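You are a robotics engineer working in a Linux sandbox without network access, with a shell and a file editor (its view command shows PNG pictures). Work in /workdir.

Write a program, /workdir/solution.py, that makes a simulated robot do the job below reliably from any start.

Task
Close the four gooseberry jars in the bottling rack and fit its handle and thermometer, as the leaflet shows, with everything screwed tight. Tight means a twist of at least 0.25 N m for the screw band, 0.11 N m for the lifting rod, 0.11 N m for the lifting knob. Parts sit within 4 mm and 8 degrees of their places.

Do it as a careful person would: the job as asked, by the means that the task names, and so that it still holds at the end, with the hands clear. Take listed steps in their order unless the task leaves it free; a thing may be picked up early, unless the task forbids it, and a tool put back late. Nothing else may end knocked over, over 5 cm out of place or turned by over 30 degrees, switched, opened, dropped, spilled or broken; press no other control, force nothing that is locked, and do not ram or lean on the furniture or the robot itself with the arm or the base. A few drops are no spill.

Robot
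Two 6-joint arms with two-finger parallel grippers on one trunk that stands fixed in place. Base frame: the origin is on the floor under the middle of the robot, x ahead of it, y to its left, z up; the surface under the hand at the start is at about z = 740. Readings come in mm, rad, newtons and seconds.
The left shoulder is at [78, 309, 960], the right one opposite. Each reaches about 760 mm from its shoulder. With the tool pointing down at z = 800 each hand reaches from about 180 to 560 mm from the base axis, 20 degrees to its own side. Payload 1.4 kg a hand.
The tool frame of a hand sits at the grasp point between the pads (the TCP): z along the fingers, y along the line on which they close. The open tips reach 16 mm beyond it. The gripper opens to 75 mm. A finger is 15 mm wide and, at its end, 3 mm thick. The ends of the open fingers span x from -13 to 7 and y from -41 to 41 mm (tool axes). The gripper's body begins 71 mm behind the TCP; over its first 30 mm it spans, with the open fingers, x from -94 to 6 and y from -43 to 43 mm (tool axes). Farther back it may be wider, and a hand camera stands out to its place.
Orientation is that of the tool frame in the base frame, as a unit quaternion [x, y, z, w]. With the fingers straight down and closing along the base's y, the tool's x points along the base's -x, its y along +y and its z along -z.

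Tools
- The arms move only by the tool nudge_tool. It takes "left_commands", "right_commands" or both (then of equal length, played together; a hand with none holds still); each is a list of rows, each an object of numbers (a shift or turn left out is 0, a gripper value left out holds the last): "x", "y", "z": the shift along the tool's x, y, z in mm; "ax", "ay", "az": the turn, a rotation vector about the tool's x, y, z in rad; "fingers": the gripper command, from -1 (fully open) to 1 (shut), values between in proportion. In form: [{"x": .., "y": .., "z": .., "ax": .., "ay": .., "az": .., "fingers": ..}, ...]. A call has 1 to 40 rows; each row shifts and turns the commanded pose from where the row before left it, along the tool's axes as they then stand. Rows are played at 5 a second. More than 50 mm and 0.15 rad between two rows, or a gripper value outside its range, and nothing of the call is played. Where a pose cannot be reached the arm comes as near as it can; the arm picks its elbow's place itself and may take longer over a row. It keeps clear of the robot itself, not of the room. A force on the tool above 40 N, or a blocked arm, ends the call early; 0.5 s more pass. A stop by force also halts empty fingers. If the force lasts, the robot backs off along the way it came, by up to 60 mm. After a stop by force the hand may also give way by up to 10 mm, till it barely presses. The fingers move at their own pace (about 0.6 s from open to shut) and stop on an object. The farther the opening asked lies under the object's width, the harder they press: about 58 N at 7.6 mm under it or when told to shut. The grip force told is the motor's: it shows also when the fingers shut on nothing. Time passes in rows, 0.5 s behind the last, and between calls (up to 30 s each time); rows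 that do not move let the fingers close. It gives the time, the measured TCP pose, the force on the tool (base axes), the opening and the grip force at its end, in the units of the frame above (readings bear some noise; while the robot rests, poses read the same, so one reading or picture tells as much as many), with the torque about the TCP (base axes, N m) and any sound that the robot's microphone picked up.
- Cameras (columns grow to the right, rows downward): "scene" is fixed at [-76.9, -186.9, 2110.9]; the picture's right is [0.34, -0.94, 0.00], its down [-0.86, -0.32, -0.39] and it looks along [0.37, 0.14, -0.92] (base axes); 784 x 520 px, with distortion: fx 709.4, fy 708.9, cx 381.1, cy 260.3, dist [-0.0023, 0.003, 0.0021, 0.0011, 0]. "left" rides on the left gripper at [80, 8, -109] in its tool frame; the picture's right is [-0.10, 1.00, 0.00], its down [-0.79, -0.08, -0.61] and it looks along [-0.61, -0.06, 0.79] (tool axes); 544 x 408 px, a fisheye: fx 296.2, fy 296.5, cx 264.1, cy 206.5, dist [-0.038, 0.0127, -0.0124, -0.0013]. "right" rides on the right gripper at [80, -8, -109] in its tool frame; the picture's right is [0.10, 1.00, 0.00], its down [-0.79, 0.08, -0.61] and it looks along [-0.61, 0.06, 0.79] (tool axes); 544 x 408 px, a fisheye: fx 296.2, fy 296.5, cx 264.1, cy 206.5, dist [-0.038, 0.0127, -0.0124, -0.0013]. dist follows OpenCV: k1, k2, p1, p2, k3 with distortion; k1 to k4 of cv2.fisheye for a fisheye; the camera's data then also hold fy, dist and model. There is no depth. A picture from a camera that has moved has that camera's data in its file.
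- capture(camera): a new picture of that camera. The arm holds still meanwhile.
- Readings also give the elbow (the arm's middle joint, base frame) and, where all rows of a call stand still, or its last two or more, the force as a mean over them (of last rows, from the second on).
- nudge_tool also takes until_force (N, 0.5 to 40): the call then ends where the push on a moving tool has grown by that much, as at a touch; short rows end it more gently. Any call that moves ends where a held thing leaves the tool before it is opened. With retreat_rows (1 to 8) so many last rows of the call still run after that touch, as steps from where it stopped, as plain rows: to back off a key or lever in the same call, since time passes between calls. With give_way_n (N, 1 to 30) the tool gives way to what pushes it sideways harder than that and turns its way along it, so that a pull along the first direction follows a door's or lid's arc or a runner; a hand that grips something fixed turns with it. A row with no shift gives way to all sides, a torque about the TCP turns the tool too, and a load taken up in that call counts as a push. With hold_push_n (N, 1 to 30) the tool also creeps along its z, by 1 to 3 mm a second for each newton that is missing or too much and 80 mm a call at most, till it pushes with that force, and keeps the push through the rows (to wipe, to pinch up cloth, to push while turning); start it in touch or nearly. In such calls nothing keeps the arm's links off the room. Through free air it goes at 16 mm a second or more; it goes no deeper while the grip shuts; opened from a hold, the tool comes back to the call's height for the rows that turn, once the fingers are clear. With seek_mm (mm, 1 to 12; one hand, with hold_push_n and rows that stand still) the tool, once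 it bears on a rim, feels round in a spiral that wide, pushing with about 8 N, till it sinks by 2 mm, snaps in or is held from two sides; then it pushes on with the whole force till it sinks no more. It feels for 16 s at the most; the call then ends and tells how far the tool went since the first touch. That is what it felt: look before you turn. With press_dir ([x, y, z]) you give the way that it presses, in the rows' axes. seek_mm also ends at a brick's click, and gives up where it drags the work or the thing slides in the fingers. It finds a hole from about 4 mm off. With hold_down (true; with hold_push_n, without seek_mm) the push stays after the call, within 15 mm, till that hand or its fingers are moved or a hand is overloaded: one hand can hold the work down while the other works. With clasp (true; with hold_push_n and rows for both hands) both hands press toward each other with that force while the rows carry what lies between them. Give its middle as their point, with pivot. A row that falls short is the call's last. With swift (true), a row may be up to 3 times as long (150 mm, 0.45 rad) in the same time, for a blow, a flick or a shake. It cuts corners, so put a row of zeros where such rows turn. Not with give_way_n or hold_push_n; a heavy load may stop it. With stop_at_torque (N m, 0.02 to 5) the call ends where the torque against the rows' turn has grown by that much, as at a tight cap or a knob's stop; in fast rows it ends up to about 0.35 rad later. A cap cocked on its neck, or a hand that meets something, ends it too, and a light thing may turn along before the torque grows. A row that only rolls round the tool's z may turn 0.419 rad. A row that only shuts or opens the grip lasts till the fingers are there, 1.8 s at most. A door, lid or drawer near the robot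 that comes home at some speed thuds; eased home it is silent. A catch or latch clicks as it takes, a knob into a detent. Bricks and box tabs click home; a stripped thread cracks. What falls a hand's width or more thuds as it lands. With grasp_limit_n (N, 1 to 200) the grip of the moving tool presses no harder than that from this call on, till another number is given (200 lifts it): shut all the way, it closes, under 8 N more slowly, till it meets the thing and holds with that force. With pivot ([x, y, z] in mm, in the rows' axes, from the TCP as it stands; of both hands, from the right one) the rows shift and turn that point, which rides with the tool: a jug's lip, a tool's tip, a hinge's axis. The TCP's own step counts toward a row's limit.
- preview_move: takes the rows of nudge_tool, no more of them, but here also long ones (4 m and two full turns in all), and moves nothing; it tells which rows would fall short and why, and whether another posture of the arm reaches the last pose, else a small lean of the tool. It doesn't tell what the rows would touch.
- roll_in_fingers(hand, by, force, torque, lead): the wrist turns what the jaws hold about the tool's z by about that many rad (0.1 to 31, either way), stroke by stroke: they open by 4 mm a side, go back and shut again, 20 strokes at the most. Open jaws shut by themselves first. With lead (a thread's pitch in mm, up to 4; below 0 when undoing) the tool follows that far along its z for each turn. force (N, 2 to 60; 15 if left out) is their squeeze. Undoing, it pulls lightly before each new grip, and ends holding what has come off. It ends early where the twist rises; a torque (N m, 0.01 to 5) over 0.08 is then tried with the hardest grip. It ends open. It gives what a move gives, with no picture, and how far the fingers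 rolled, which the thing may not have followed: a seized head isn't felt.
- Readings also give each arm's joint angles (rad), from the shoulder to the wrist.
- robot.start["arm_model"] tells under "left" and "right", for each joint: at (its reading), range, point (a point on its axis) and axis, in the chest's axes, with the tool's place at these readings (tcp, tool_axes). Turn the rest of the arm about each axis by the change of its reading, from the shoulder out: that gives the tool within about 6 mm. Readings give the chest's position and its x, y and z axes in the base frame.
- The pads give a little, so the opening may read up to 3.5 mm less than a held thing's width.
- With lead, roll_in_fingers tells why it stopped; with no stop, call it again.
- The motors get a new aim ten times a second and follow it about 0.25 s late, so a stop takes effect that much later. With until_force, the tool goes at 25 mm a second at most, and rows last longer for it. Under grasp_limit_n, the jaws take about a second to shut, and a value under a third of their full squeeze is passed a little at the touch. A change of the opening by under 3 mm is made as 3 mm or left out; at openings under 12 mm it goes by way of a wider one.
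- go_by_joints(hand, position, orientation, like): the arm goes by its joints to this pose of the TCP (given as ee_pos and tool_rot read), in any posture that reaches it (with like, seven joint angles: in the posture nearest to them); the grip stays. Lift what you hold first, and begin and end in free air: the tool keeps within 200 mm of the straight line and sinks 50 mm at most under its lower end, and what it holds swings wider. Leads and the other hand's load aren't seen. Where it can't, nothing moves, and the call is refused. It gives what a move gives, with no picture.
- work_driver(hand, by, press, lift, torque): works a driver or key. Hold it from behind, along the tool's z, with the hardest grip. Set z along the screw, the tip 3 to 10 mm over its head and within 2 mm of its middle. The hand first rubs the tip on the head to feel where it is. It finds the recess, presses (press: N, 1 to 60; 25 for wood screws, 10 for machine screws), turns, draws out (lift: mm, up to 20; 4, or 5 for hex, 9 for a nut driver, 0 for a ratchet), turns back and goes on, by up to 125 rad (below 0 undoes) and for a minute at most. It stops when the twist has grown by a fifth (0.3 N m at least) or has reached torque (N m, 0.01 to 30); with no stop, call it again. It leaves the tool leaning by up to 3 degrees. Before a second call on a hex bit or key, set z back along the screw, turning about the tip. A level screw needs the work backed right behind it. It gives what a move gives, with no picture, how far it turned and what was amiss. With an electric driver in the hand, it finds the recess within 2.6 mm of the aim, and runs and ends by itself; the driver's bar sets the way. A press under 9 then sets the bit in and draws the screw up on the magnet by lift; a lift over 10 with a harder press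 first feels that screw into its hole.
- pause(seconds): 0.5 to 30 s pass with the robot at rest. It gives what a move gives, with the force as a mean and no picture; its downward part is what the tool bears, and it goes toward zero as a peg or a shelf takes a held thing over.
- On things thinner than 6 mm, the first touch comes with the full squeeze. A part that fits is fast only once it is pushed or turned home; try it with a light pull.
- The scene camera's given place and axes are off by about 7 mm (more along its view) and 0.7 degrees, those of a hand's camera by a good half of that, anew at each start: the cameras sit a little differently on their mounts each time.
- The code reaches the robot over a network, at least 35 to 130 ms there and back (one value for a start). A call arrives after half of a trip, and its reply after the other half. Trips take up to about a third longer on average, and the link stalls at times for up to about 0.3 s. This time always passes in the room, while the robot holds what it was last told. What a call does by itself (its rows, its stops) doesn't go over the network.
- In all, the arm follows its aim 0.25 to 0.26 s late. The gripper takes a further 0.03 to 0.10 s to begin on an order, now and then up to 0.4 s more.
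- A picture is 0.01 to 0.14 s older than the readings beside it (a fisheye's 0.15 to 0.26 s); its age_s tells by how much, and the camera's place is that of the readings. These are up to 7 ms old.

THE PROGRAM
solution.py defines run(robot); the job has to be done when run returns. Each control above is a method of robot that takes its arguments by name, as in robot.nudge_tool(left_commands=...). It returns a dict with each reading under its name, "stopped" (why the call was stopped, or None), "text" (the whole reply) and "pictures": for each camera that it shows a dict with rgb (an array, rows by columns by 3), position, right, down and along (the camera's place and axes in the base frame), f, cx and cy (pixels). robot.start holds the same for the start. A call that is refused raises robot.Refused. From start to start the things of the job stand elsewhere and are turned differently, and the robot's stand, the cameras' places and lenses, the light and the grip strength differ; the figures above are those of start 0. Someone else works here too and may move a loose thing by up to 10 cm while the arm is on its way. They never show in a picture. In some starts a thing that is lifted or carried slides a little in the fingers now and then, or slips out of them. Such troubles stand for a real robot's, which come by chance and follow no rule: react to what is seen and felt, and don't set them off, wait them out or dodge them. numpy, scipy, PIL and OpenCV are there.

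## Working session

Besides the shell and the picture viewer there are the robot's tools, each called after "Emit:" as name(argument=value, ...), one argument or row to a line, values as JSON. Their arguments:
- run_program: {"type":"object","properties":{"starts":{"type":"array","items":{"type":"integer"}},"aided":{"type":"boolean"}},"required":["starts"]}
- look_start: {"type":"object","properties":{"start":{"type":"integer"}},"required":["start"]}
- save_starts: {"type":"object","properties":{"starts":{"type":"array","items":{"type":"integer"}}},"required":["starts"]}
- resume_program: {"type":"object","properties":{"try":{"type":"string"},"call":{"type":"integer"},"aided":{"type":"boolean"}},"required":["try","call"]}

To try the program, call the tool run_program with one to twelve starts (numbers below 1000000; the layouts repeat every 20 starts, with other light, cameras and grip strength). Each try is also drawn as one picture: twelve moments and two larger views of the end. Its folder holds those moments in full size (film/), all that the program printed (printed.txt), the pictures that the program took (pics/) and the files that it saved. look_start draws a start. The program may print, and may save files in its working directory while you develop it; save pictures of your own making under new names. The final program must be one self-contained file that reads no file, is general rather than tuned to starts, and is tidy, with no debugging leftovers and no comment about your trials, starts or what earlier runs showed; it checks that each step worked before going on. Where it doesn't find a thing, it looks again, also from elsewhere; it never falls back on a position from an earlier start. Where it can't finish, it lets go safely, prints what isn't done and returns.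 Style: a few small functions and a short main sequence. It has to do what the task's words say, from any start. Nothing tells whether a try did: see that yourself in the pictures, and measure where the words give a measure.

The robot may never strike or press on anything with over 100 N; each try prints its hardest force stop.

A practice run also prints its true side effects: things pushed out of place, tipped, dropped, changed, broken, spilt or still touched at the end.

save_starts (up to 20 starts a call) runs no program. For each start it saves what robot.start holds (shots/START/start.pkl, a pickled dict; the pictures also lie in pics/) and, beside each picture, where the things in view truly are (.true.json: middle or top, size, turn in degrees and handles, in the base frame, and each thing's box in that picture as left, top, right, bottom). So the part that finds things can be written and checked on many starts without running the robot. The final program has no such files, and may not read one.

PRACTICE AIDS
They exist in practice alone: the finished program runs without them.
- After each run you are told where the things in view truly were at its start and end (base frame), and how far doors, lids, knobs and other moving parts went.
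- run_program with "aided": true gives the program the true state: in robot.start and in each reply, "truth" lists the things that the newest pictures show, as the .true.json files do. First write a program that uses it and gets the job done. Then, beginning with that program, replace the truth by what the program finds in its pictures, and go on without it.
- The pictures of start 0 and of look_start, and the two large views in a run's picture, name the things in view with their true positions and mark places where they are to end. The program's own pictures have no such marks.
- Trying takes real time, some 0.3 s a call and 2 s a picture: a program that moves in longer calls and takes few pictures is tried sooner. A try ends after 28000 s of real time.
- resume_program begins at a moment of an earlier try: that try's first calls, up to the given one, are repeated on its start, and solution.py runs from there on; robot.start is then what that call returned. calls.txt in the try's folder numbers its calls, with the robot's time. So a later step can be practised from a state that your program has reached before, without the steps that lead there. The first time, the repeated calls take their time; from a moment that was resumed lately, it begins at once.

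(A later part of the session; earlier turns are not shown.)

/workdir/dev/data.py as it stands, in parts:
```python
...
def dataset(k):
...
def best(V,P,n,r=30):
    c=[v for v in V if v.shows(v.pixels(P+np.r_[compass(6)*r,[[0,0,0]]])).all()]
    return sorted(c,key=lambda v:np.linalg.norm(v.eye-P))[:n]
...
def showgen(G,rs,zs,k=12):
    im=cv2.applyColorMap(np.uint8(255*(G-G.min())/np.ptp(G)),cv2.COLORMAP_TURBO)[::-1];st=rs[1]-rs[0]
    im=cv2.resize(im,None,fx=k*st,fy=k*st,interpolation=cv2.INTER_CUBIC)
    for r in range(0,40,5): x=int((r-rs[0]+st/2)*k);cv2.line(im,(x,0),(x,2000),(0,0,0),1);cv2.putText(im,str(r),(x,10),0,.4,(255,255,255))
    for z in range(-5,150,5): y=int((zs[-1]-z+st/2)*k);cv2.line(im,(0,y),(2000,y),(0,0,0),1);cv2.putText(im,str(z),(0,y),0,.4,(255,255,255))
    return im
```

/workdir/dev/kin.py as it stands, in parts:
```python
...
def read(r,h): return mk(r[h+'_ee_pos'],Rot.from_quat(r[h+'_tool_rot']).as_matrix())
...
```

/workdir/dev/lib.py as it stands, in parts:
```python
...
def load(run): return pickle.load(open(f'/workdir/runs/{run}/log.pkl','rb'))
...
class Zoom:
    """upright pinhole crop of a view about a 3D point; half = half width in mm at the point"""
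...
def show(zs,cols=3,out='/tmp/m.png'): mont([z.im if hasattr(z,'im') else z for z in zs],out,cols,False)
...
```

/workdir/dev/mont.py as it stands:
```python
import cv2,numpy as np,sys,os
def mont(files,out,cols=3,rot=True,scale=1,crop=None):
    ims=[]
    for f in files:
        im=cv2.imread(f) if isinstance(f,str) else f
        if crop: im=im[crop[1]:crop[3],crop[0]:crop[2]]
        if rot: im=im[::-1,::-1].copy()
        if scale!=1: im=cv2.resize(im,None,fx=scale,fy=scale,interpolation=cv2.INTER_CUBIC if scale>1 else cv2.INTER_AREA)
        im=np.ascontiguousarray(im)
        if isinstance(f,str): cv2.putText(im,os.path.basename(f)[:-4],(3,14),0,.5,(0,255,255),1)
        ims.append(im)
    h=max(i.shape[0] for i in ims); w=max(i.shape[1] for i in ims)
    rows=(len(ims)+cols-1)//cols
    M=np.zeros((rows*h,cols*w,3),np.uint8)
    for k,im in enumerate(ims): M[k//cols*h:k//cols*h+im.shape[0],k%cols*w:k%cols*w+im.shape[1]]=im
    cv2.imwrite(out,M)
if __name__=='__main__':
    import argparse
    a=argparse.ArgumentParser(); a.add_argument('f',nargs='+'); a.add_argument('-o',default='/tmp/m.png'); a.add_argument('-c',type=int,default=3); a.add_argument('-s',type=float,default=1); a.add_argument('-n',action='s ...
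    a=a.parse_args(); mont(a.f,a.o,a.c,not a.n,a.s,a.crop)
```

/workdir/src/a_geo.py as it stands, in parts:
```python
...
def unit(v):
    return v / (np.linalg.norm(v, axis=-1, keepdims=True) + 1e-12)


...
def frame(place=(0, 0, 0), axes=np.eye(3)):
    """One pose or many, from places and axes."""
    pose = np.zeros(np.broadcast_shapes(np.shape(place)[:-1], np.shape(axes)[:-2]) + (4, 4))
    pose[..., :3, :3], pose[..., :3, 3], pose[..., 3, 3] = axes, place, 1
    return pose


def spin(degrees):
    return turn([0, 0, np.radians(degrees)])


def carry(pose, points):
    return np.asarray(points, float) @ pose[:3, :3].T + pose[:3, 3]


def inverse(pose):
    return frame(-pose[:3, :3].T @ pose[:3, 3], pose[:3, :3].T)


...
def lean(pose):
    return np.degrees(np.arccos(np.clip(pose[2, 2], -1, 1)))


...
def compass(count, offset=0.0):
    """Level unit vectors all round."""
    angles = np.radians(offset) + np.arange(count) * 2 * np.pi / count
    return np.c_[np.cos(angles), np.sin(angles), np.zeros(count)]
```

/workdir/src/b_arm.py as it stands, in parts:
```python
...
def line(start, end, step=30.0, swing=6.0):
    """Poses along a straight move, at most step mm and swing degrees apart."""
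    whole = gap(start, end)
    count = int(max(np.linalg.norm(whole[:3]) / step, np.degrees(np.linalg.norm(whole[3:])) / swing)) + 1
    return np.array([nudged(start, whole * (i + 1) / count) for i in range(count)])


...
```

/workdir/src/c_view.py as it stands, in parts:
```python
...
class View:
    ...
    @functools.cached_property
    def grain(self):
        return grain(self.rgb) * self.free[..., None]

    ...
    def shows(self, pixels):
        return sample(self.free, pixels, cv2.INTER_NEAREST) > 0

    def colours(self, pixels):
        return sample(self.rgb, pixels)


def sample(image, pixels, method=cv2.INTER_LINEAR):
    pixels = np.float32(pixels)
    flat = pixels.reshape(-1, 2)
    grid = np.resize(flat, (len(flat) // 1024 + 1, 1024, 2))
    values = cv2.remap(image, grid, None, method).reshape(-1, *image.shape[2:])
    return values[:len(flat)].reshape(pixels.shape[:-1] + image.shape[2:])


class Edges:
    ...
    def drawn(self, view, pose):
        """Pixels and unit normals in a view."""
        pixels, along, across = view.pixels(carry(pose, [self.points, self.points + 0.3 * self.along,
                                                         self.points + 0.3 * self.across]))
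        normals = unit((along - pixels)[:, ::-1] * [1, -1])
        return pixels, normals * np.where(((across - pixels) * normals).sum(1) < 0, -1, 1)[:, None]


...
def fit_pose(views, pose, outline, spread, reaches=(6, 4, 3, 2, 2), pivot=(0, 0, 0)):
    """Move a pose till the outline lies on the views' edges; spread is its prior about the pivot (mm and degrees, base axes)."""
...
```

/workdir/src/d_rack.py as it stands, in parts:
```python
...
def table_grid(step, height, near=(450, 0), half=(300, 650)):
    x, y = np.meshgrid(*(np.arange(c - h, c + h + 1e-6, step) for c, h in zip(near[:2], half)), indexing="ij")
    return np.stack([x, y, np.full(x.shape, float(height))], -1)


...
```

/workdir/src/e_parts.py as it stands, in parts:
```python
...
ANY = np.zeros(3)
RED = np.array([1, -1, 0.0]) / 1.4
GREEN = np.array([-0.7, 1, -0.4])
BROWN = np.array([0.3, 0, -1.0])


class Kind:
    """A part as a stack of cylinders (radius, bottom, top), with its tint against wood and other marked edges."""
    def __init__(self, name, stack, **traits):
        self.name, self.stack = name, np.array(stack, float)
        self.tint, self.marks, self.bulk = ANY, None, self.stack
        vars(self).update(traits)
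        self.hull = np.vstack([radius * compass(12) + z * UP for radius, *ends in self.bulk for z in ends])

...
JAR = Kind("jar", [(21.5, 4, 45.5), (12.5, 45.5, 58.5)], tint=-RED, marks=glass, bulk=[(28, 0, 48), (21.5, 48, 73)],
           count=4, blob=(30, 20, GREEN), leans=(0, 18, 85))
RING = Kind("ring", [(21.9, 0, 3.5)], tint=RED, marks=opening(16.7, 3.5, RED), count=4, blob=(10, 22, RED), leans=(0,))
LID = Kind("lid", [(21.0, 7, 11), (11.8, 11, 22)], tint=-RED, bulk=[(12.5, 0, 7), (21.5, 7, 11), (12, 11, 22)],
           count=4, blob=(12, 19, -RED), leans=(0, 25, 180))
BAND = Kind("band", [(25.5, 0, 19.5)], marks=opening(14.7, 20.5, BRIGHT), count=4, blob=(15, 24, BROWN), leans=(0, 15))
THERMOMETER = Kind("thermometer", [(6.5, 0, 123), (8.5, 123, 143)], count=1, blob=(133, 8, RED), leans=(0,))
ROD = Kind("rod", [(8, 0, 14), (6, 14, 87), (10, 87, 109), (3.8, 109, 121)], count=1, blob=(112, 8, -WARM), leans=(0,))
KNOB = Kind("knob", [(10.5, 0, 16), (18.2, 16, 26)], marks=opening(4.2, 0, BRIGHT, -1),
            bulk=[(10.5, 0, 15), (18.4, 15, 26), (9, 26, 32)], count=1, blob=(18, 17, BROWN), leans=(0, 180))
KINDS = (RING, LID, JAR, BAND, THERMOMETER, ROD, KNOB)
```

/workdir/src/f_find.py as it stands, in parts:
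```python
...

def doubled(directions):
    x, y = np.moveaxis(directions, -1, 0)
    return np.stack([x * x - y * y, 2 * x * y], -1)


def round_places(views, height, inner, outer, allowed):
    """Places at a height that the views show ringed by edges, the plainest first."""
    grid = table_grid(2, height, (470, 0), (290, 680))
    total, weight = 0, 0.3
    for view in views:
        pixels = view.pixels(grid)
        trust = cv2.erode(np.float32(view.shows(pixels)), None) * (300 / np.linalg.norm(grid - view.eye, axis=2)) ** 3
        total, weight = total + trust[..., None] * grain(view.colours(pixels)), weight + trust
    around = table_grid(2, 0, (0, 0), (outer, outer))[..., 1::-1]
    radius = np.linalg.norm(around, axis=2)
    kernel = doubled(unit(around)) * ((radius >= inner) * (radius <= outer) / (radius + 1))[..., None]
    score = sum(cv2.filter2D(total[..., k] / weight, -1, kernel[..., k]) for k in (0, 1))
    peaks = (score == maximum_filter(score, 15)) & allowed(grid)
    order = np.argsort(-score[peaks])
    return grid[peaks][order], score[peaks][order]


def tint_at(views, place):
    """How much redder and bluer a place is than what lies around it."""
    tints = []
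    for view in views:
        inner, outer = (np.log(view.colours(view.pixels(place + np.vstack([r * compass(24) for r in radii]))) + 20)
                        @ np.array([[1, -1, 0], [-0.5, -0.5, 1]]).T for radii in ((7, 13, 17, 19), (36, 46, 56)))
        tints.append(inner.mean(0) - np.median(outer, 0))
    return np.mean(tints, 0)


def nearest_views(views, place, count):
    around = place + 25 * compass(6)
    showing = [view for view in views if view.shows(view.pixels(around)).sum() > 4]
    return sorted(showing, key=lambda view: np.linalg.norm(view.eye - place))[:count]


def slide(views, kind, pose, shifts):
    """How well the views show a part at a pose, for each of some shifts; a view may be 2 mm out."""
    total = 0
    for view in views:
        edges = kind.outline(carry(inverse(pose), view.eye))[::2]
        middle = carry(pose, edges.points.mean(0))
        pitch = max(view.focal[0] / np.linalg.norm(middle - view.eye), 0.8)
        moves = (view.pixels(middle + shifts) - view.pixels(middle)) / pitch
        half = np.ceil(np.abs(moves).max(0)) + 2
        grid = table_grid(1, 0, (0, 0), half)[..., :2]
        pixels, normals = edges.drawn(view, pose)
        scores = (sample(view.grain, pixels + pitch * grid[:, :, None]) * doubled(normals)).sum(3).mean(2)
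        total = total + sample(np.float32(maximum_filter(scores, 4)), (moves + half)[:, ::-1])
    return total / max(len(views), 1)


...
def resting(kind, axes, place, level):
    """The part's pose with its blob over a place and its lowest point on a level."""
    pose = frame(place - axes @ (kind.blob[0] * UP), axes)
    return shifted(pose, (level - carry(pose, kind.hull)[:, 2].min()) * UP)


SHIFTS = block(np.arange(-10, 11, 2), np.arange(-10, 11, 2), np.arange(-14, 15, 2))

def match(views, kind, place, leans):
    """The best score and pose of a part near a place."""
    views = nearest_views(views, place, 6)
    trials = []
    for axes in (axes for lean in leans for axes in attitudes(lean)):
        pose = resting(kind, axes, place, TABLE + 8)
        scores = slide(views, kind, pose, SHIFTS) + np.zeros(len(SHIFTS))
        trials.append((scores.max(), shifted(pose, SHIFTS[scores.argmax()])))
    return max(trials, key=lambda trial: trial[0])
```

```bash
cd /workdir && python - <<'E'
s=open('src/f_find.py').read()
a=s.index('def grain');b=s.index('def nearest_views')
s=s[:a]+'''def doubled(directions):
    x, y = np.moveaxis(directions, -1, 0)
    return np.stack([x * x - y * y, 2 * x * y], -1)


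def grain(colours, sharpness=0):
    """The direction of the edges in a picture as a doubled angle, up to 1 in size."""
    slopes = np.stack([cv2.Sobel(np.log(colours + 20), -1, 1 - k, k) / 8 for k in (0, 1)], 3)
    angles = doubled(slopes).sum(2)
    size = np.linalg.norm(angles, axis=2) + 1e-9
    return angles * ((size / maximum_filter(size, 3)) ** sharpness / (size + 0.0015))[..., None]


def hues(view, pixels):
    """How much redder and how much bluer than the view's wood some pixels are."""
    wood = view.pixels(table_grid(20, TABLE, view.eye * [0, 1, 0] + [480, 0, 0], (150, 200)))
    ratios = [np.log(view.colours(p) + 12) @ np.float32([[1, 0], [-1, -1], [0, 1]]) for p in (pixels, wood[view.shows(wood)])]
    return np.moveaxis(ratios[0] - np.median(ratios[1], 0), -1, 0) if len(ratios[1]) else np.zeros((2, *pixels.shape[:-1]))


def roundness(view, pixels):
    return grain(view.colours(pixels))


def greenness(view, pixels):
    red, blue = hues(view, pixels)
    return np.clip(np.minimum(-red - 0.08, -blue + 0.05) / 0.1, 0, 1)[..., None]


def redness(view, pixels):
    return np.clip(hues(view, pixels)[0] - 0.4, 0, 0.5)[..., None]


def places(views, height, cue, inner, outer, allowed):
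    """Places at a height where the views agree on a cue between two radii, the plainest first."""
    grid = table_grid(2, height, (470, 0), (290, 680))
    total, weight = 0, 0.3
    for view in views:
        pixels = view.pixels(grid)
        trust = cv2.erode(np.float32(view.shows(pixels)), None) * (300 / np.linalg.norm(grid - view.eye, axis=2)) ** 3
        total, weight = total + trust[..., None] * cue(view, pixels), weight + trust
    around = table_grid(2, 0, (0, 0), (outer, outer))[..., 1::-1]
    radius = np.linalg.norm(around, axis=2, keepdims=True)
    kernel = (radius >= inner) * (radius <= outer) / (radius + 4)
    kernel = kernel / kernel.sum() * (doubled(unit(around)) if cue is roundness else 1)
    score = sum(cv2.filter2D(total[..., k] / weight, -1, kernel[..., k]) for k in range(total.shape[2]))
    peaks = (score == maximum_filter(score, outer + 1)) & (score > 0.01) & allowed(grid)
    order = np.argsort(-score[peaks])
    return grid[peaks][order], score[peaks][order]


def tint_at(views, place):
    """How much redder and bluer a place is than what lies around it."""
    rings = [place + np.vstack([r * compass(24) for r in radii]) for radii in ((7, 13, 17, 19), (36, 46, 56))]
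    return np.mean([hues(v, v.pixels(rings[0])).mean(1) - np.median(hues(v, v.pixels(rings[1])), 1) for v in views], 0)


'''+s[b:]
s=s.replace("maximum_filter(scores, 4)","maximum_filter(scores, 3)")
open('src/f_find.py','w').write(s)
s=open('src/c_view.py').read()
s=s.replace("grain(self.rgb)","grain(self.rgb, 1)")
open('src/c_view.py','w').write(s)
E
cat > /tmp/a.py <<'E'
import sys;sys.path.insert(0,'/workdir/dev')
from data import *
for k in map(int,sys.argv[1:]):
    V,rack,T,M,C=dataset(k);t0=time.time()
    def allowed(g): return np.abs(carry(inverse(rack),g)[...,:2]).max(-1)>90
    th=[t for t in T if 'ther' in t['name']][0];rod=carry(frame(th['centre'],spin(th['yaw']+90)),[-150,0,0]);T.append(dict(name='rod',centre=rod))
    def near(p): return ([t['name'].split()[-1][:4] for t in T if np.hypot(*(carry(M,t['centre'])-p)[:2])<(30 if 'jar' in t['name'] else 12)]+['?'])[0]
    P,S=places(V,764,roundness,8,28,allowed);R=[]
    for i,(p,s) in enumerate(list(zip(P,S))[:32]):
        sc=[match(V,kind,p,kind.leans)[0] for kind in (RING,LID,BAND,KNOB)]
        R.append((k,i,near(p),p,s,tint_at(nearest_views(V,p,8),p),np.array(sc)))
    for kind,z,cue,r,n in((JAR,775,greenness,(0,24),6),(THERMOMETER,883,redness,(0,10),2),(ROD,858,roundness,(3,12),4)):
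        P,S=places(V,z,cue,*r,allowed)
        print(k,kind.name[:4],' '.join(f'{near(p)}:{100*s:.0f}/{100*match(V,kind,p,kind.leans)[0]:.0f}' for p,s in list(zip(P,S))[:n]),end=' | ')
    print('rodrank',[i for i,p in enumerate(P) if near(p)=='rod'],round(time.time()-t0))
    pickle.dump(R,open(f'/tmp/cand{k}.pkl','wb'))
E
python /tmp/a.py 0 2 4 6 8 10 12 14 16 18 >/tmp/o1 & python /tmp/a.py 1 3 5 7 9 11 13 15 19; wait; cat /tmp/o1
```

```text
1 jar jar:59/23 jar:41/26 jar:39/22 lid:31/14 jar:28/22 lid:26/13 | 1 ther ther:35/32 | 1 rod rod:43/37 ?:35/11 ?:23/7 ?:23/6 | rodrank [0] 16
3 jar jar:47/22 jar:38/28 lid:35/15 ?:34/9 jar:32/21 lid:31/11 | 3 ther ther:37/28 ?:1/3 | 3 rod ?:43/12 rod:40/39 ?:28/7 ?:23/4 | rodrank [1] 16
5 jar jar:42/19 jar:40/19 jar:34/25 lid:33/14 lid:30/10 jar:25/25 | 5 ther ther:35/30 ?:1/4 | 5 rod rod:39/42 ?:38/10 ?:28/8 ?:24/6 | rodrank [0] 16
7 jar jar:78/16 jar:55/19 jar:45/18 ?:45/11 ?:43/13 lid:38/14 | 7 ther ther:39/27 ?:2/4 | 7 rod rod:34/39 ?:23/7 ?:21/3 ?:20/4 | rodrank [0] 16
9 jar jar:43/21 lid:33/10 jar:32/22 jar:32/15 jar:32/20 lid:29/13 | 9 ther ther:38/27 ?:2/6 | 9 rod rod:38/38 ?:37/11 ?:23/7 ?:21/7 | rodrank [0] 16
11 jar jar:48/26 lid:34/10 lid:33/13 jar:33/25 lid:28/9 jar:27/23 | 11 ther ther:35/29 ?:2/2 | 11 rod rod:30/38 ?:25/3 ?:23/8 ?:22/6 | rodrank [0] 16
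13 jar jar:45/26 lid:37/13 lid:33/11 jar:32/27 jar:32/16 jar:22/23 | 13 ther ther:35/29 ?:1/6 | 13 rod rod:35/36 ?:27/7 ?:26/8 ?:25/6 | rodrank [0] 16
15 jar jar:51/26 lid:47/10 jar:47/14 lid:38/10 jar:33/20 lid:30/13 | 15 ther ther:39/24 ?:4/5 | 15 rod rod:24/33 ?:23/2 ?:22/5 ?:21/4 | rodrank [0] 16
19 jar jar:58/16 jar:55/27 jar:41/27 jar:40/27 ?:40/12 lid:33/14 | 19 ther ther:39/27 ?:1/6 | 19 rod ?:42/10 rod:39/43 ?:28/7 ?:28/8 | rodrank [1] 16
0 jar jar:52/26 jar:52/23 jar:43/27 lid:33/15 lid:32/14 jar:30/19 | 0 ther ther:37/30 ?:2/7 | 0 rod rod:39/39 ?:31/10 ?:30/8 ?:27/8 | rodrank [0] 17
2 jar jar:63/19 lid:39/10 lid:29/12 jar:26/24 ?:24/11 jar:21/20 | 2 ther ther:32/26 ?:2/5 | 2 rod rod:32/38 ?:24/8 ?:22/5 ?:21/5 | rodrank [0] 15
4 jar jar:56/24 jar:43/22 lid:32/12 jar:29/26 lid:26/13 jar:19/21 | 4 ther ther:37/26 ?:2/5 | 4 rod rod:40/32 ?:38/8 ?:28/7 ?:22/10 | rodrank [0] 16
6 jar jar:54/21 ?:44/12 jar:43/28 jar:40/28 jar:39/21 lid:35/14 | 6 ther ther:37/30 ?:1/6 | 6 rod ?:33/9 rod:27/29 ?:21/8 ?:21/9 | rodrank [1] 16
8 jar jar:55/25 jar:50/13 jar:41/27 jar:34/23 lid:25/13 lid:22/15 | 8 ther ther:39/33 ?:2/4 | 8 rod rod:39/38 ?:34/10 ?:28/7 ?:25/11 | rodrank [0] 16
10 jar jar:64/26 jar:56/16 jar:47/21 jar:43/28 ?:32/12 lid:25/13 | 10 ther ther:36/27 ?:2/4 | 10 rod rod:41/32 ?:34/9 ?:28/7 ?:22/5 | rodrank [0] 16
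12 jar jar:53/14 jar:47/28 jar:26/22 lid:26/14 jar:25/22 lid:24/15 | 12 ther ther:35/31 ?:1/4 | 12 rod rod:41/39 ?:41/10 ?:26/7 ?:25/7 | rodrank [0] 15
14 jar lid:40/11 lid:38/12 jar:27/14 jar:16/22 jar:15/16 jar:13/21 | 14 ther ther:33/23 ?:2/7 | 14 rod rod:29/34 ?:26/5 ?:24/6 ?:20/6 | rodrank [0] 16
16 jar jar:46/25 jar:46/21 lid:44/12 jar:41/21 jar:34/28 lid:33/17 | 16 ther ther:33/26 ?:3/2 | 16 rod rod:34/43 ?:28/9 ?:26/2 ?:24/2 | rodrank [0] 15
18 jar lid:40/12 lid:38/11 ?:27/10 jar:26/21 ?:21/10 jar:20/14 | 18 ther ther:37/28 ?:2/8 | 18 rod rod:40/34 ?:37/9 ?:29/8 ?:27/7 | rodrank [0] 15
```

```bash
cd /workdir && cat > /tmp/a.py <<'E'
import sys;sys.path.insert(0,'/workdir/dev')
from data import *
H={n:[] for n in('jar','lid','band','ring','all')}
for k in range(0,20,2):
    V,rack,T,M,C=dataset(k)
    for t in T:
        n=t['name'].split()[-1]
        if n in H:
            P=carry(M,t['centre'])-(8 if n=='jar' else 0)*UP
            for v in best(V,P,6): H[n].append(hues(v,v.pixels(P+np.vstack([r*compass(20) for r in(4,10,15,18)]))))
    for v in V[::3]:
        px=v.pixels(table_grid(15,745,(460,0),(150,500)));H['all'].append(hues(v,px[v.shows(px)]))
ims=[]
for n,h in H.items():
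    h=np.hstack(h);g=np.histogram2d(h[1],h[0],100,[[-1.2,.8],[-.8,.8]])[0]
    im=cv2.resize(cv2.applyColorMap(np.uint8(255*np.log1p(g)/np.log1p(g.max())),cv2.COLORMAP_TURBO)[::-1],(400,500))
    for x in np.arange(-.8,.8,.2): cv2.line(im,(int((x+.8)*250),0),(int((x+.8)*250),500),(255,255,255) if abs(x)<.01 else (90,90,90))
    for y in np.arange(-1.2,.8,.2): cv2.line(im,(0,int((.8-y)*250)),(400,int((.8-y)*250)),(255,255,255) if abs(y)<.01 else (90,90,90))
    cv2.putText(im,n,(5,15),0,.6,(255,255,255));ims.append(im)
show(ims,5)
R=[r for k in range(20) if k!=17 for r in pickle.load(open(f'/tmp/cand{k}.pkl','rb'))]
for n in('ring','lid','band','jar','?'):
    r=[x for x in R if x[2]==n];A=np.array([np.r_[x[1],100*x[4],100*x[5],100*x[6]] for x in r]);print(n,len(r),'\n',np.percentile(A,[0,5,50,95,100],axis=0).round())
E
python /tmp/a.py
```

```text
ring 76 
 [[ 0. 54.  8. -7. 45. 38. 26. 42.]
 [ 0. 56. 11. -6. 47. 43. 30. 43.]
 [ 2. 60. 15. -4. 55. 49. 33. 46.]
 [ 3. 63. 18. -1. 61. 54. 38. 50.]
 [ 6. 63. 19.  1. 62. 56. 40. 52.]]
lid 73 
 [[  8.  18. -29.  -6.  20.  26.  11.  20.]
 [  8.  23. -27.  -3.  30.  39.  15.  26.]
 [ 10.  37. -21.   3.  38.  52.  22.  37.]
 [ 12.  44. -14.  10.  46.  61.  26.  47.]
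 [ 17.  45. -10.  12.  48.  64.  29.  50.]]
band 38 
 [[  1.  46.  -5. -37.  25.  29.  47.  24.]
 [  3.  47.  -3. -31.  27.  32.  48.  28.]
 [  5.  53.   6. -15.  32.  36.  54.  31.]
 [  7.  58.  11.  -1.  36.  41.  58.  36.]
 [  7.  61.  14.   1.  37.  42.  60.  37.]]
jar 74 
 [[ 11.  11. -18. -33.  12.  19.  15.  15.]
 [ 13.  11. -16. -30.  16.  20.  17.  17.]
 [ 17.  17.  -6. -22.  21.  26.  21.  22.]
 [ 26.  23.   6. -10.  31.  33.  29.  28.]
 [ 28.  25.   8.  -7.  35.  35.  31.  32.]]
? 347 
 [[  4.  10. -28. -46.   5.   6.   5.   5.]
 [  6.  10.  -5. -32.  11.  13.   9.  11.]
 [ 22.  14.   1.  -2.  16.  20.  14.  15.]
 [ 31.  51.  14.  12.  31.  35.  58.  34.]
 [ 31.  56.  20.  23.  39.  46.  61.  50.]]
```

View /tmp/m.png

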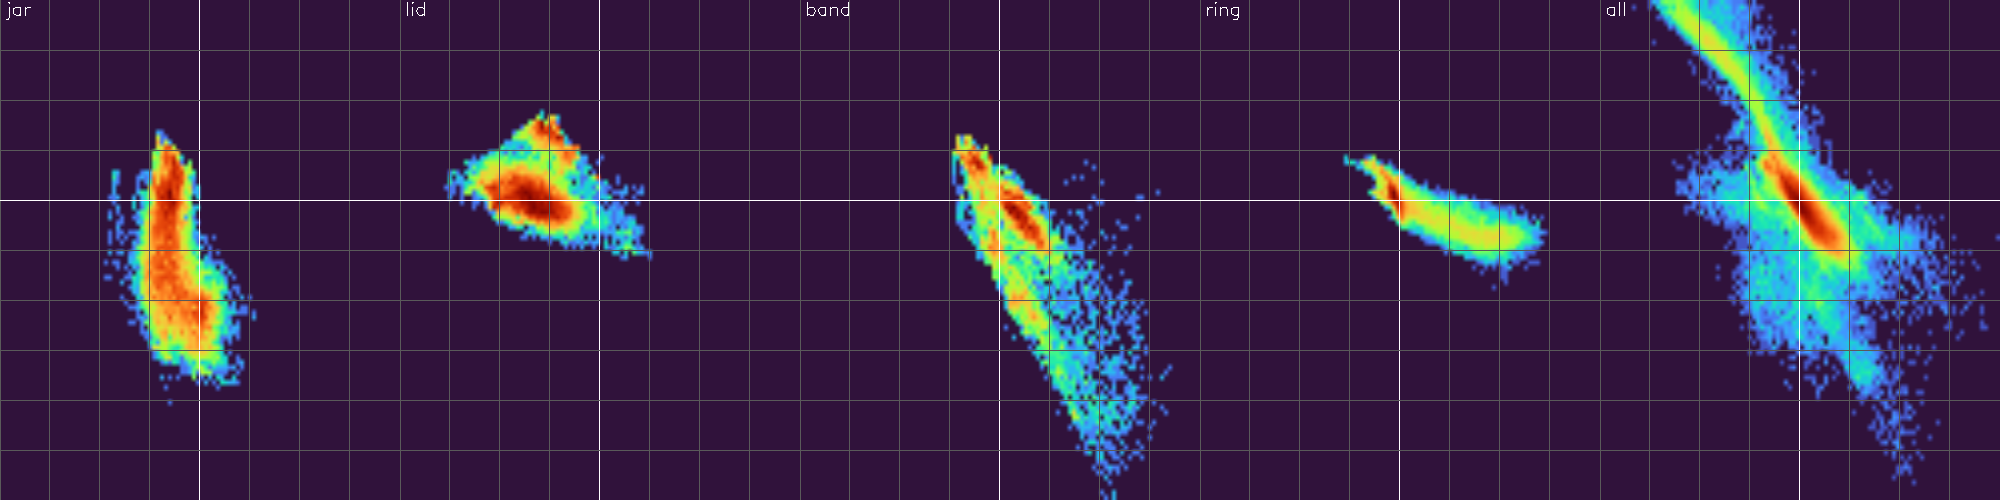

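```bash
cd /workdir && python - <<'E'
s=open('src/f_find.py').read()
s=s.replace("np.clip(np.minimum(-red - 0.08, -blue + 0.05) / 0.1, 0, 1)[..., None]","(np.clip((-red - 0.45 * blue - 0.08) / 0.15, 0, 1) * (red > -0.24))[..., None]")
s=s.replace("def places(views, height, cue, inner, outer, allowed):","def places(views, cue, height, inner, outer):")
s=s.replace("grid = table_grid(2, height, (470, 0), (290, 680))","grid = table_grid(2, TABLE + height, (470, 0), (270, 680))")
s=s.replace(" & allowed(grid)","").replace('''    order = np.argsort(-score[peaks])
    return grid[peaks][order], score[peaks][order]''','''    return grid[peaks][np.argsort(-score[peaks])]''')
s=s.replace("kind.blob[0]","kind.middle")
s+='''

class Thing:
    def __init__(self, kind, pose):
        self.kind, self.pose = kind, pose

    @property
    def place(self):
        return carry(self.pose, self.kind.middle * UP)

    def covers(self, points, margin=0):
        """How far points are outside the part (below 0: inside)."""
        local = carry(inverse(self.pose), points)[..., None, :]
        radius, bottom, top = self.kind.bulk.T
        out, over = np.hypot(local[..., 0], local[..., 1]) - radius, np.abs(local[..., 2] - (bottom + top) / 2) - (top - bottom) / 2
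        return (np.hypot(np.maximum(out, 0), np.maximum(over, 0)) + np.minimum(np.maximum(out, over), 0)).min(-1)


LOW = (roundness, 24, 8, 28)
SEARCHES = {  # where to look, how many places to try, and the limits of the tint there
    RING: (LOW, 8, (0.05, -0.2), (1, 1)),
    LID: (LOW, 8, (-1, -0.12), (-0.07, 1)),
    BAND: (LOW, 10, (-0.1, -1), (1, 0.08)),
    JAR: ((greenness, 35, 0, 24), 6, (-1, -1), (0.15, 0.03)),
    THERMOMETER: ((redness, 143, 0, 10), 2, (-9, -9), (9, 9)),
    ROD: ((roundness, 118, 3, 12), 6, (-9, -9), (9, 9)),
    KNOB: (LOW, 14, (-0.08, -0.4), (0.3, 0.12))}


def find_things(views, rack, wanted, taken):
    """The wanted number of each kind, as far as the views show them away from the rack and from places taken."""
    maps, things = functools.cache(lambda cue: places(views, *cue)), []

    def vacant(place):
        near = [np.hypot(*(place - other.place)[:2]) < other.kind.bulk[:, 0].max() + 12 for other in things + taken]
        return np.abs(carry(inverse(rack), place)[:2]).max() > 88 and not any(near)

    for kind, (cue, tries, low, high) in SEARCHES.items():
        trials = []
        for place in filter(vacant, maps(cue)[:60] if wanted[kind] else []):
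            near = nearest_views(views, place, 8)
            if near and len(trials) < tries and np.all((low < tint_at(near, place)) & (tint_at(near, place) < high)):
                trials.append(match(near[:6], kind, place, kind.leans))
        found = 0
        for score, pose in sorted(trials, key=lambda trial: -trial[0]):
            thing = Thing(kind, pose)
            thing.score, thing.rivals = score, sorted([t[0] for t in trials])[::-1][wanted[kind]:]
            if found < wanted[kind] and vacant(thing.place):
                things.append(thing)
                found += 1
        if kind is THERMOMETER:
            taken = taken + [Thing(HOLDER, thing.pose) for thing in things if thing.kind is kind]
    return things
'''
s=s.replace("    views = nearest_views(views, place, 6)\n","")
open('src/f_find.py','w').write(s)
s=open('src/e_parts.py').read()
import re
s=re.sub(r"blob=\((\d+), \d+, [-A-Z]+\)",r"middle=\1",s).replace("GREEN = np.array([-0.7, 1, -0.4])\nBROWN = np.array([0.3, 0, -1.0])\n","")
s=s.replace("middle=10, leans","middle=2, leans")
s=s.replace("KINDS =",'HOLDER = Kind("holder", [(17, 0, 31)], middle=15)\nKINDS =')
s=s.replace("self.tint, self.marks, self.bulk = ANY, None, self.stack\n        vars(self).update(traits)","self.tint, self.marks = ANY, None\n        vars(self).update(traits, bulk=np.array(traits.get(\"bulk\", stack), float))")
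open('src/e_parts.py','w').write(s)
s=open('src/f_find.py').read()
s=s.replace("np.arange(-14, 15, 2))","np.arange(-12, 17, 2))")
open('src/f_find.py','w').write(s)
E
cat > /tmp/det.py <<'E'
import sys;sys.path.insert(0,'/workdir/dev')
from data import *
for k in map(int,sys.argv[1:]):
    V,rack,T,M,C=dataset(k);t0=time.time()
    th=find_things(V,rack,{kd:kd.count for kd in KINDS},[]);out=[]
    for kd in KINDS:
        l=[t for t in th if t.kind is kd];out.append(f"{kd.name[:4]}{len(l)} {100*min(t.score for t in l):.0f}>{100*(l[0].rivals+[0])[0]:.0f}")
    miss=[(t['name'],t['centre'],t['tilt']) for t in T[1:] if not any(x.kind.name in t['name'] and np.linalg.norm(carry(x.pose,t['size'][2]/2*UP)-carry(M,t['centre']))<12 for x in th)]
    print(k,' '.join(out),miss,'knob',th[-1].place.round(),lean(th[-1].pose),round(time.time()-t0),flush=True)
    pickle.dump([(t.kind.name,t.pose) for t in th],open(f'/workdir/dev/cache/things{k}.pkl','wb'))
    z=[drawn(nearest_views(V,t.place,1)[0],t.kind,t.pose,45,150) for t in th if t.kind in(KNOB,JAR)]
    show(z,5,f'/tmp/d{k}.png')
E
python /tmp/det.py 0 2 4 6 8 10 12 14 16 18 >/tmp/o1 & python /tmp/det.py 1 3 5 7 9 11 13 15 19; wait; cat /tmp/o1; python dev/mont.py /tmp/d?.png /tmp/d1?.png -c 2 -n
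```

```text
1 ring4 58>33 lid4 42>21 jar4 24>18 band4 54>21 ther1 32>0 rod1 37>11 knob1 41>23 [] knob [464. 394. 758.] 0.0 11
3 ring4 53>31 lid4 31>27 jar4 20>17 band4 55>22 ther1 28>3 rod1 39>12 knob1 35>21 [] knob [460. 174. 764.] 0.0 11
5 ring4 50>32 lid4 45>19 jar4 23>18 band4 48>24 ther1 30>0 rod1 42>11 knob1 38>20 [] knob [442. 298. 756.] 0.0 11
7 ring4 49>34 lid4 36>19 jar4 14>11 band4 52>28 ther1 27>4 rod1 39>8 knob1 36>22 [('gooseberry jar', [510.0, -36.0, 773.0], 79), ('gooseberry jar', [716.0, -142.0, 776.0], 0)] knob [514. 388. 768.] 0.0 11
9 ring4 58>28 lid4 25>0 jar4 18>16 band4 54>23 ther1 27>6 rod1 38>9 knob1 43>19 [('gooseberry jar', [624.0, -149.0, 782.0], 16)] knob [482. 404. 768.] 0.0 10
11 ring4 51>32 lid4 41>29 jar4 23>11 band4 47>26 ther1 29>2 rod1 38>9 knob1 29>18 [] knob [500. 374. 754.] 180.0 10
13 ring4 46>33 lid4 46>27 jar4 24>16 band4 48>23 ther1 29>9 rod1 36>8 knob1 41>24 [] knob [422. 428. 758.] 0.0 11
15 ring4 54>35 lid4 33>21 jar4 16>9 band4 51>23 ther1 24>5 rod1 33>8 knob1 25>16 [] knob [608. 510. 754.] 0.0 11
19 ring4 56>23 lid4 47>29 jar4 16>15 band4 54>21 ther1 27>6 rod1 43>10 knob1 43>23 [('gooseberry jar', [305.0, 24.0, 776.0], 0)] knob [336. 480. 760.] 0.0 11
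0 ring4 53>29 lid4 44>33 jar4 23>15 band4 53>24 ther1 30>0 rod1 39>10 knob1 41>22 [] knob [368. 372. 756.] 0.0 10
2 ring4 47>21 lid4 43>11 jar4 18>15 band4 54>23 ther1 26>5 rod1 38>6 knob1 46>24 [('gooseberry jar', [388.0, -350.0, 786.0], 0), ('gooseberry jar', [594.0, -266.0, 766.0], 90)] knob [ 332. -114.  758.] 0.0 10
4 ring4 45>35 lid4 44>19 jar4 24>13 band4 52>22 ther1 26>12 rod1 32>9 knob1 32>20 [] knob [476. 444. 758.] 0.0 11
6 ring4 57>25 lid4 50>30 jar4 23>18 band4 54>19 ther1 30>6 rod1 29>11 knob1 23>22 [] knob [584. 596. 756.] 180.0 11
8 ring4 53>33 lid4 51>31 jar4 16>14 band4 51>25 ther1 33>4 rod1 38>10 knob1 43>20 [] knob [340. 352. 762.] 0.0 11
10 ring4 47>32 lid4 36>14 jar4 16>15 band4 52>21 ther1 27>5 rod1 32>9 knob1 22>18 [] knob [622. 278. 750.] 180.0 10
12 ring4 57>33 lid4 55>0 jar4 18>16 band4 48>22 ther1 31>4 rod1 39>11 knob1 39>26 [('gooseberry jar', [571.0, -312.0, 782.0], 17)] knob [282. 392. 752.] 180.0 10
14 ring4 45>22 lid4 32>27 jar4 19>14 band4 48>24 ther1 23>8 rod1 34>9 knob1 45>23 [] knob [ 376. -110.  758.] 0.0 11
16 ring4 57>30 lid4 52>26 jar4 23>9 band4 50>28 ther1 26>3 rod1 43>8 knob1 50>19 [] knob [ 334. -108.  758.] 0.0 11
18 ring4 49>32 lid4 44>15 jar4 16>13 band4 49>23 ther1 28>8 rod1 34>8 knob1 41>21 [] knob [398. 396. 756.] 0.0 11
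```

View /tmp/m.png

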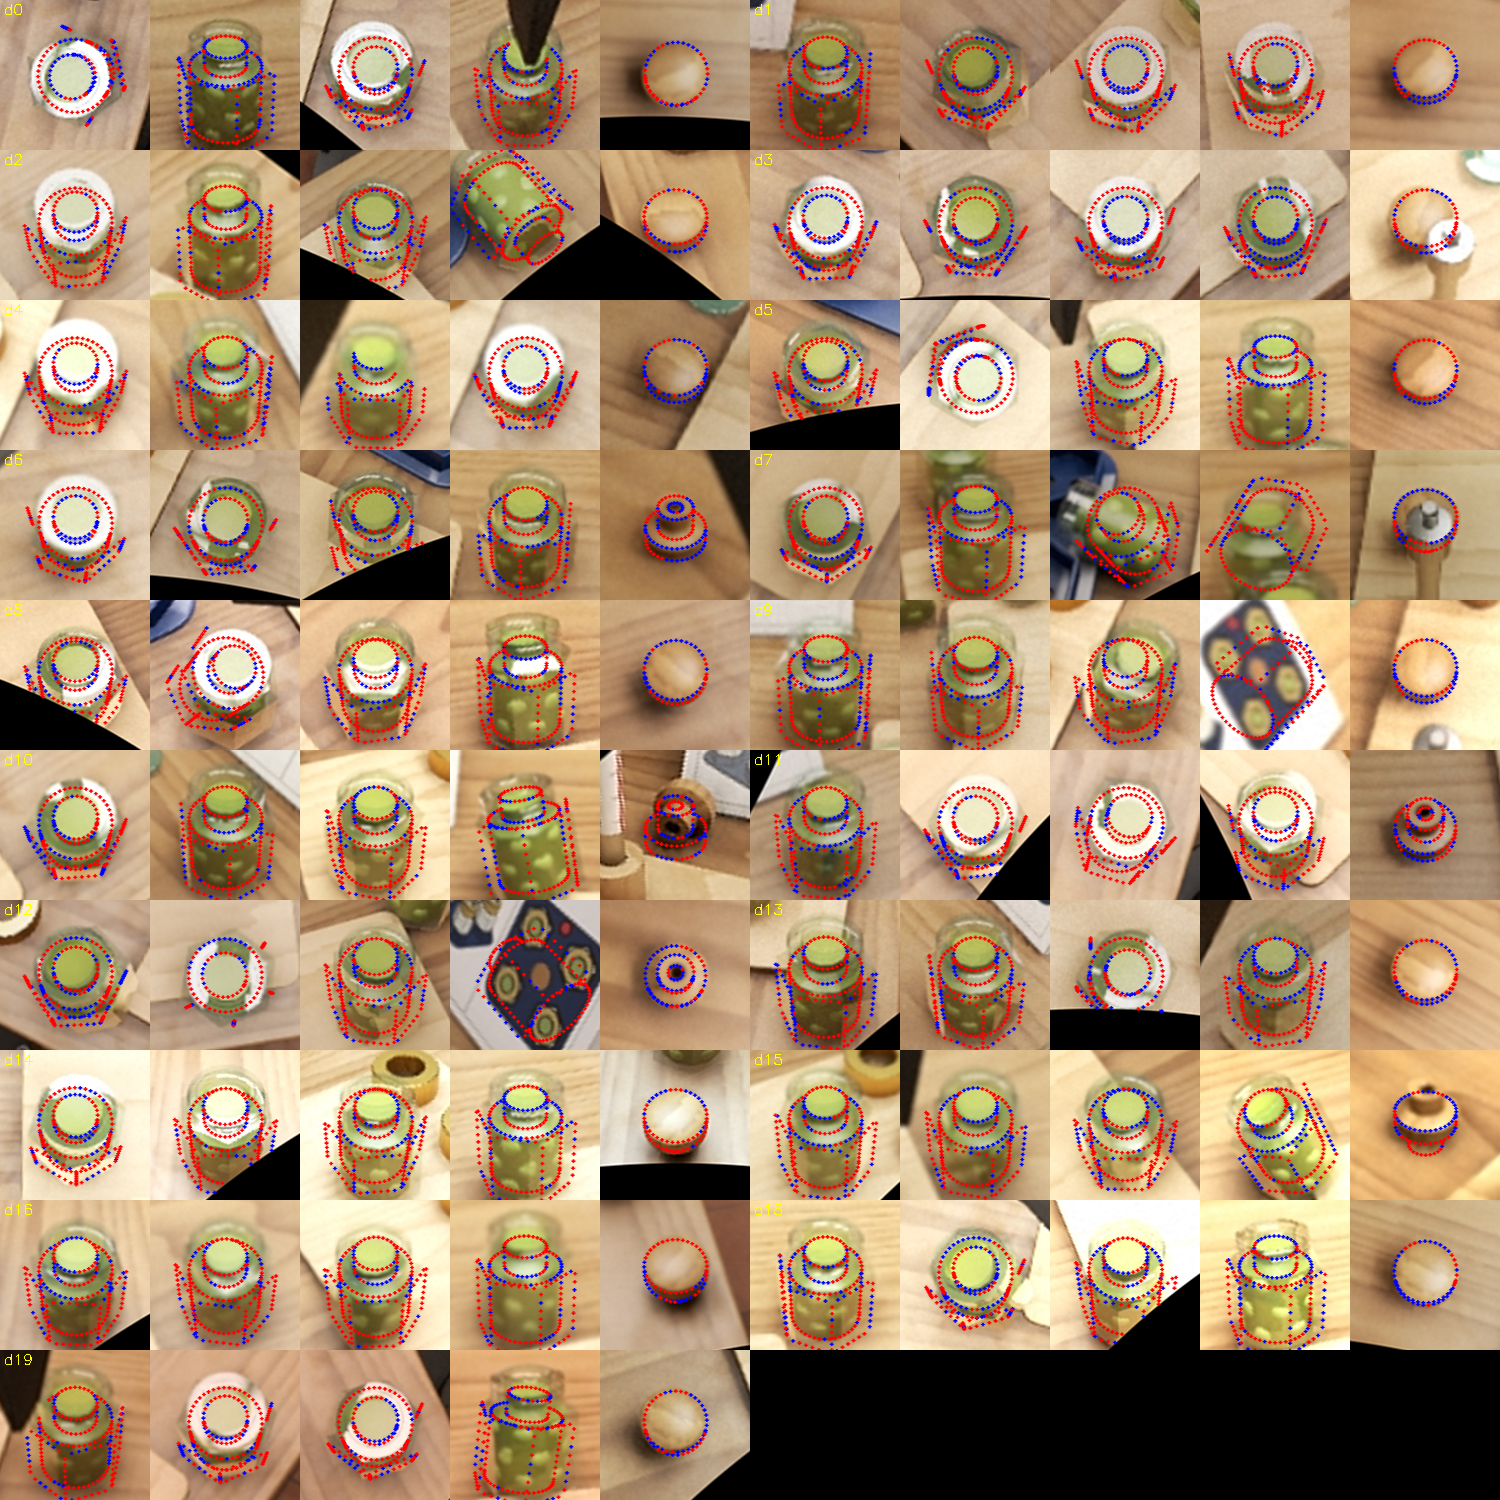

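```bash
cd /workdir && cat > /tmp/a.py <<'E'
import sys;sys.path.insert(0,'/workdir/dev')
from data import *
rs=np.arange(8,34,.5);zs=np.arange(-4,80,.5);G=[0,0,0,0];zz=[]
def gen(v,T,sel):
    e=carry(inverse(T),v.eye);az=np.degrees(np.arctan2(e[1],e[0]));out=compass(36,az)[sel];R,Z=np.meshgrid(rs,zs);P=R[...,None,None]*out+Z[...,None,None]*UP
    px=v.pixels(carry(T,P));t=unit(v.pixels(carry(T,P+.2*np.cross(UP,out)))-px);n=t[...,::-1]*[1,-1]
    return (sample(v.grain,px)*doubled(n)).sum(-1).mean(-1)
for k in (0,1,3,5,8,10,13,14,16,19):
    V,rack,T,M,C=dataset(k)
    for t in T:
        if 'jar' in t['name'] and t['tilt']==0:
            P=carry(M,t['centre']);vs=best(V,P,6)
            f=fit_pose(vs,frame([*P[:2],t['foot_top_z'][0]],spin(t['yaw']+30)),JAR.outline,[2,2,.3,.1,.1,1],(3,2,2))
            for v in vs:
                if np.linalg.norm(v.eye-P)<420:
                    for i,sel in enumerate((np.r_[0:36],np.r_[0:7,30:36],np.r_[12:25],np.r_[7:12,25:30])): G[i]=G[i]+gen(v,f.pose,sel)
ims=[showgen(g,rs,zs,10) for g in G]
V,rack,T,M,C=dataset(10);P=np.array([622,278,755.])
z=[Zoom(v,P,34,280).im for v in best(V,P,6,15)]
show(ims+[np.vstack(z[:3]),np.vstack(z[3:])],6)
E
time python /tmp/a.py
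```

```text
real	0m23.500s
user	0m23.228s
sys	0m0.268s
```

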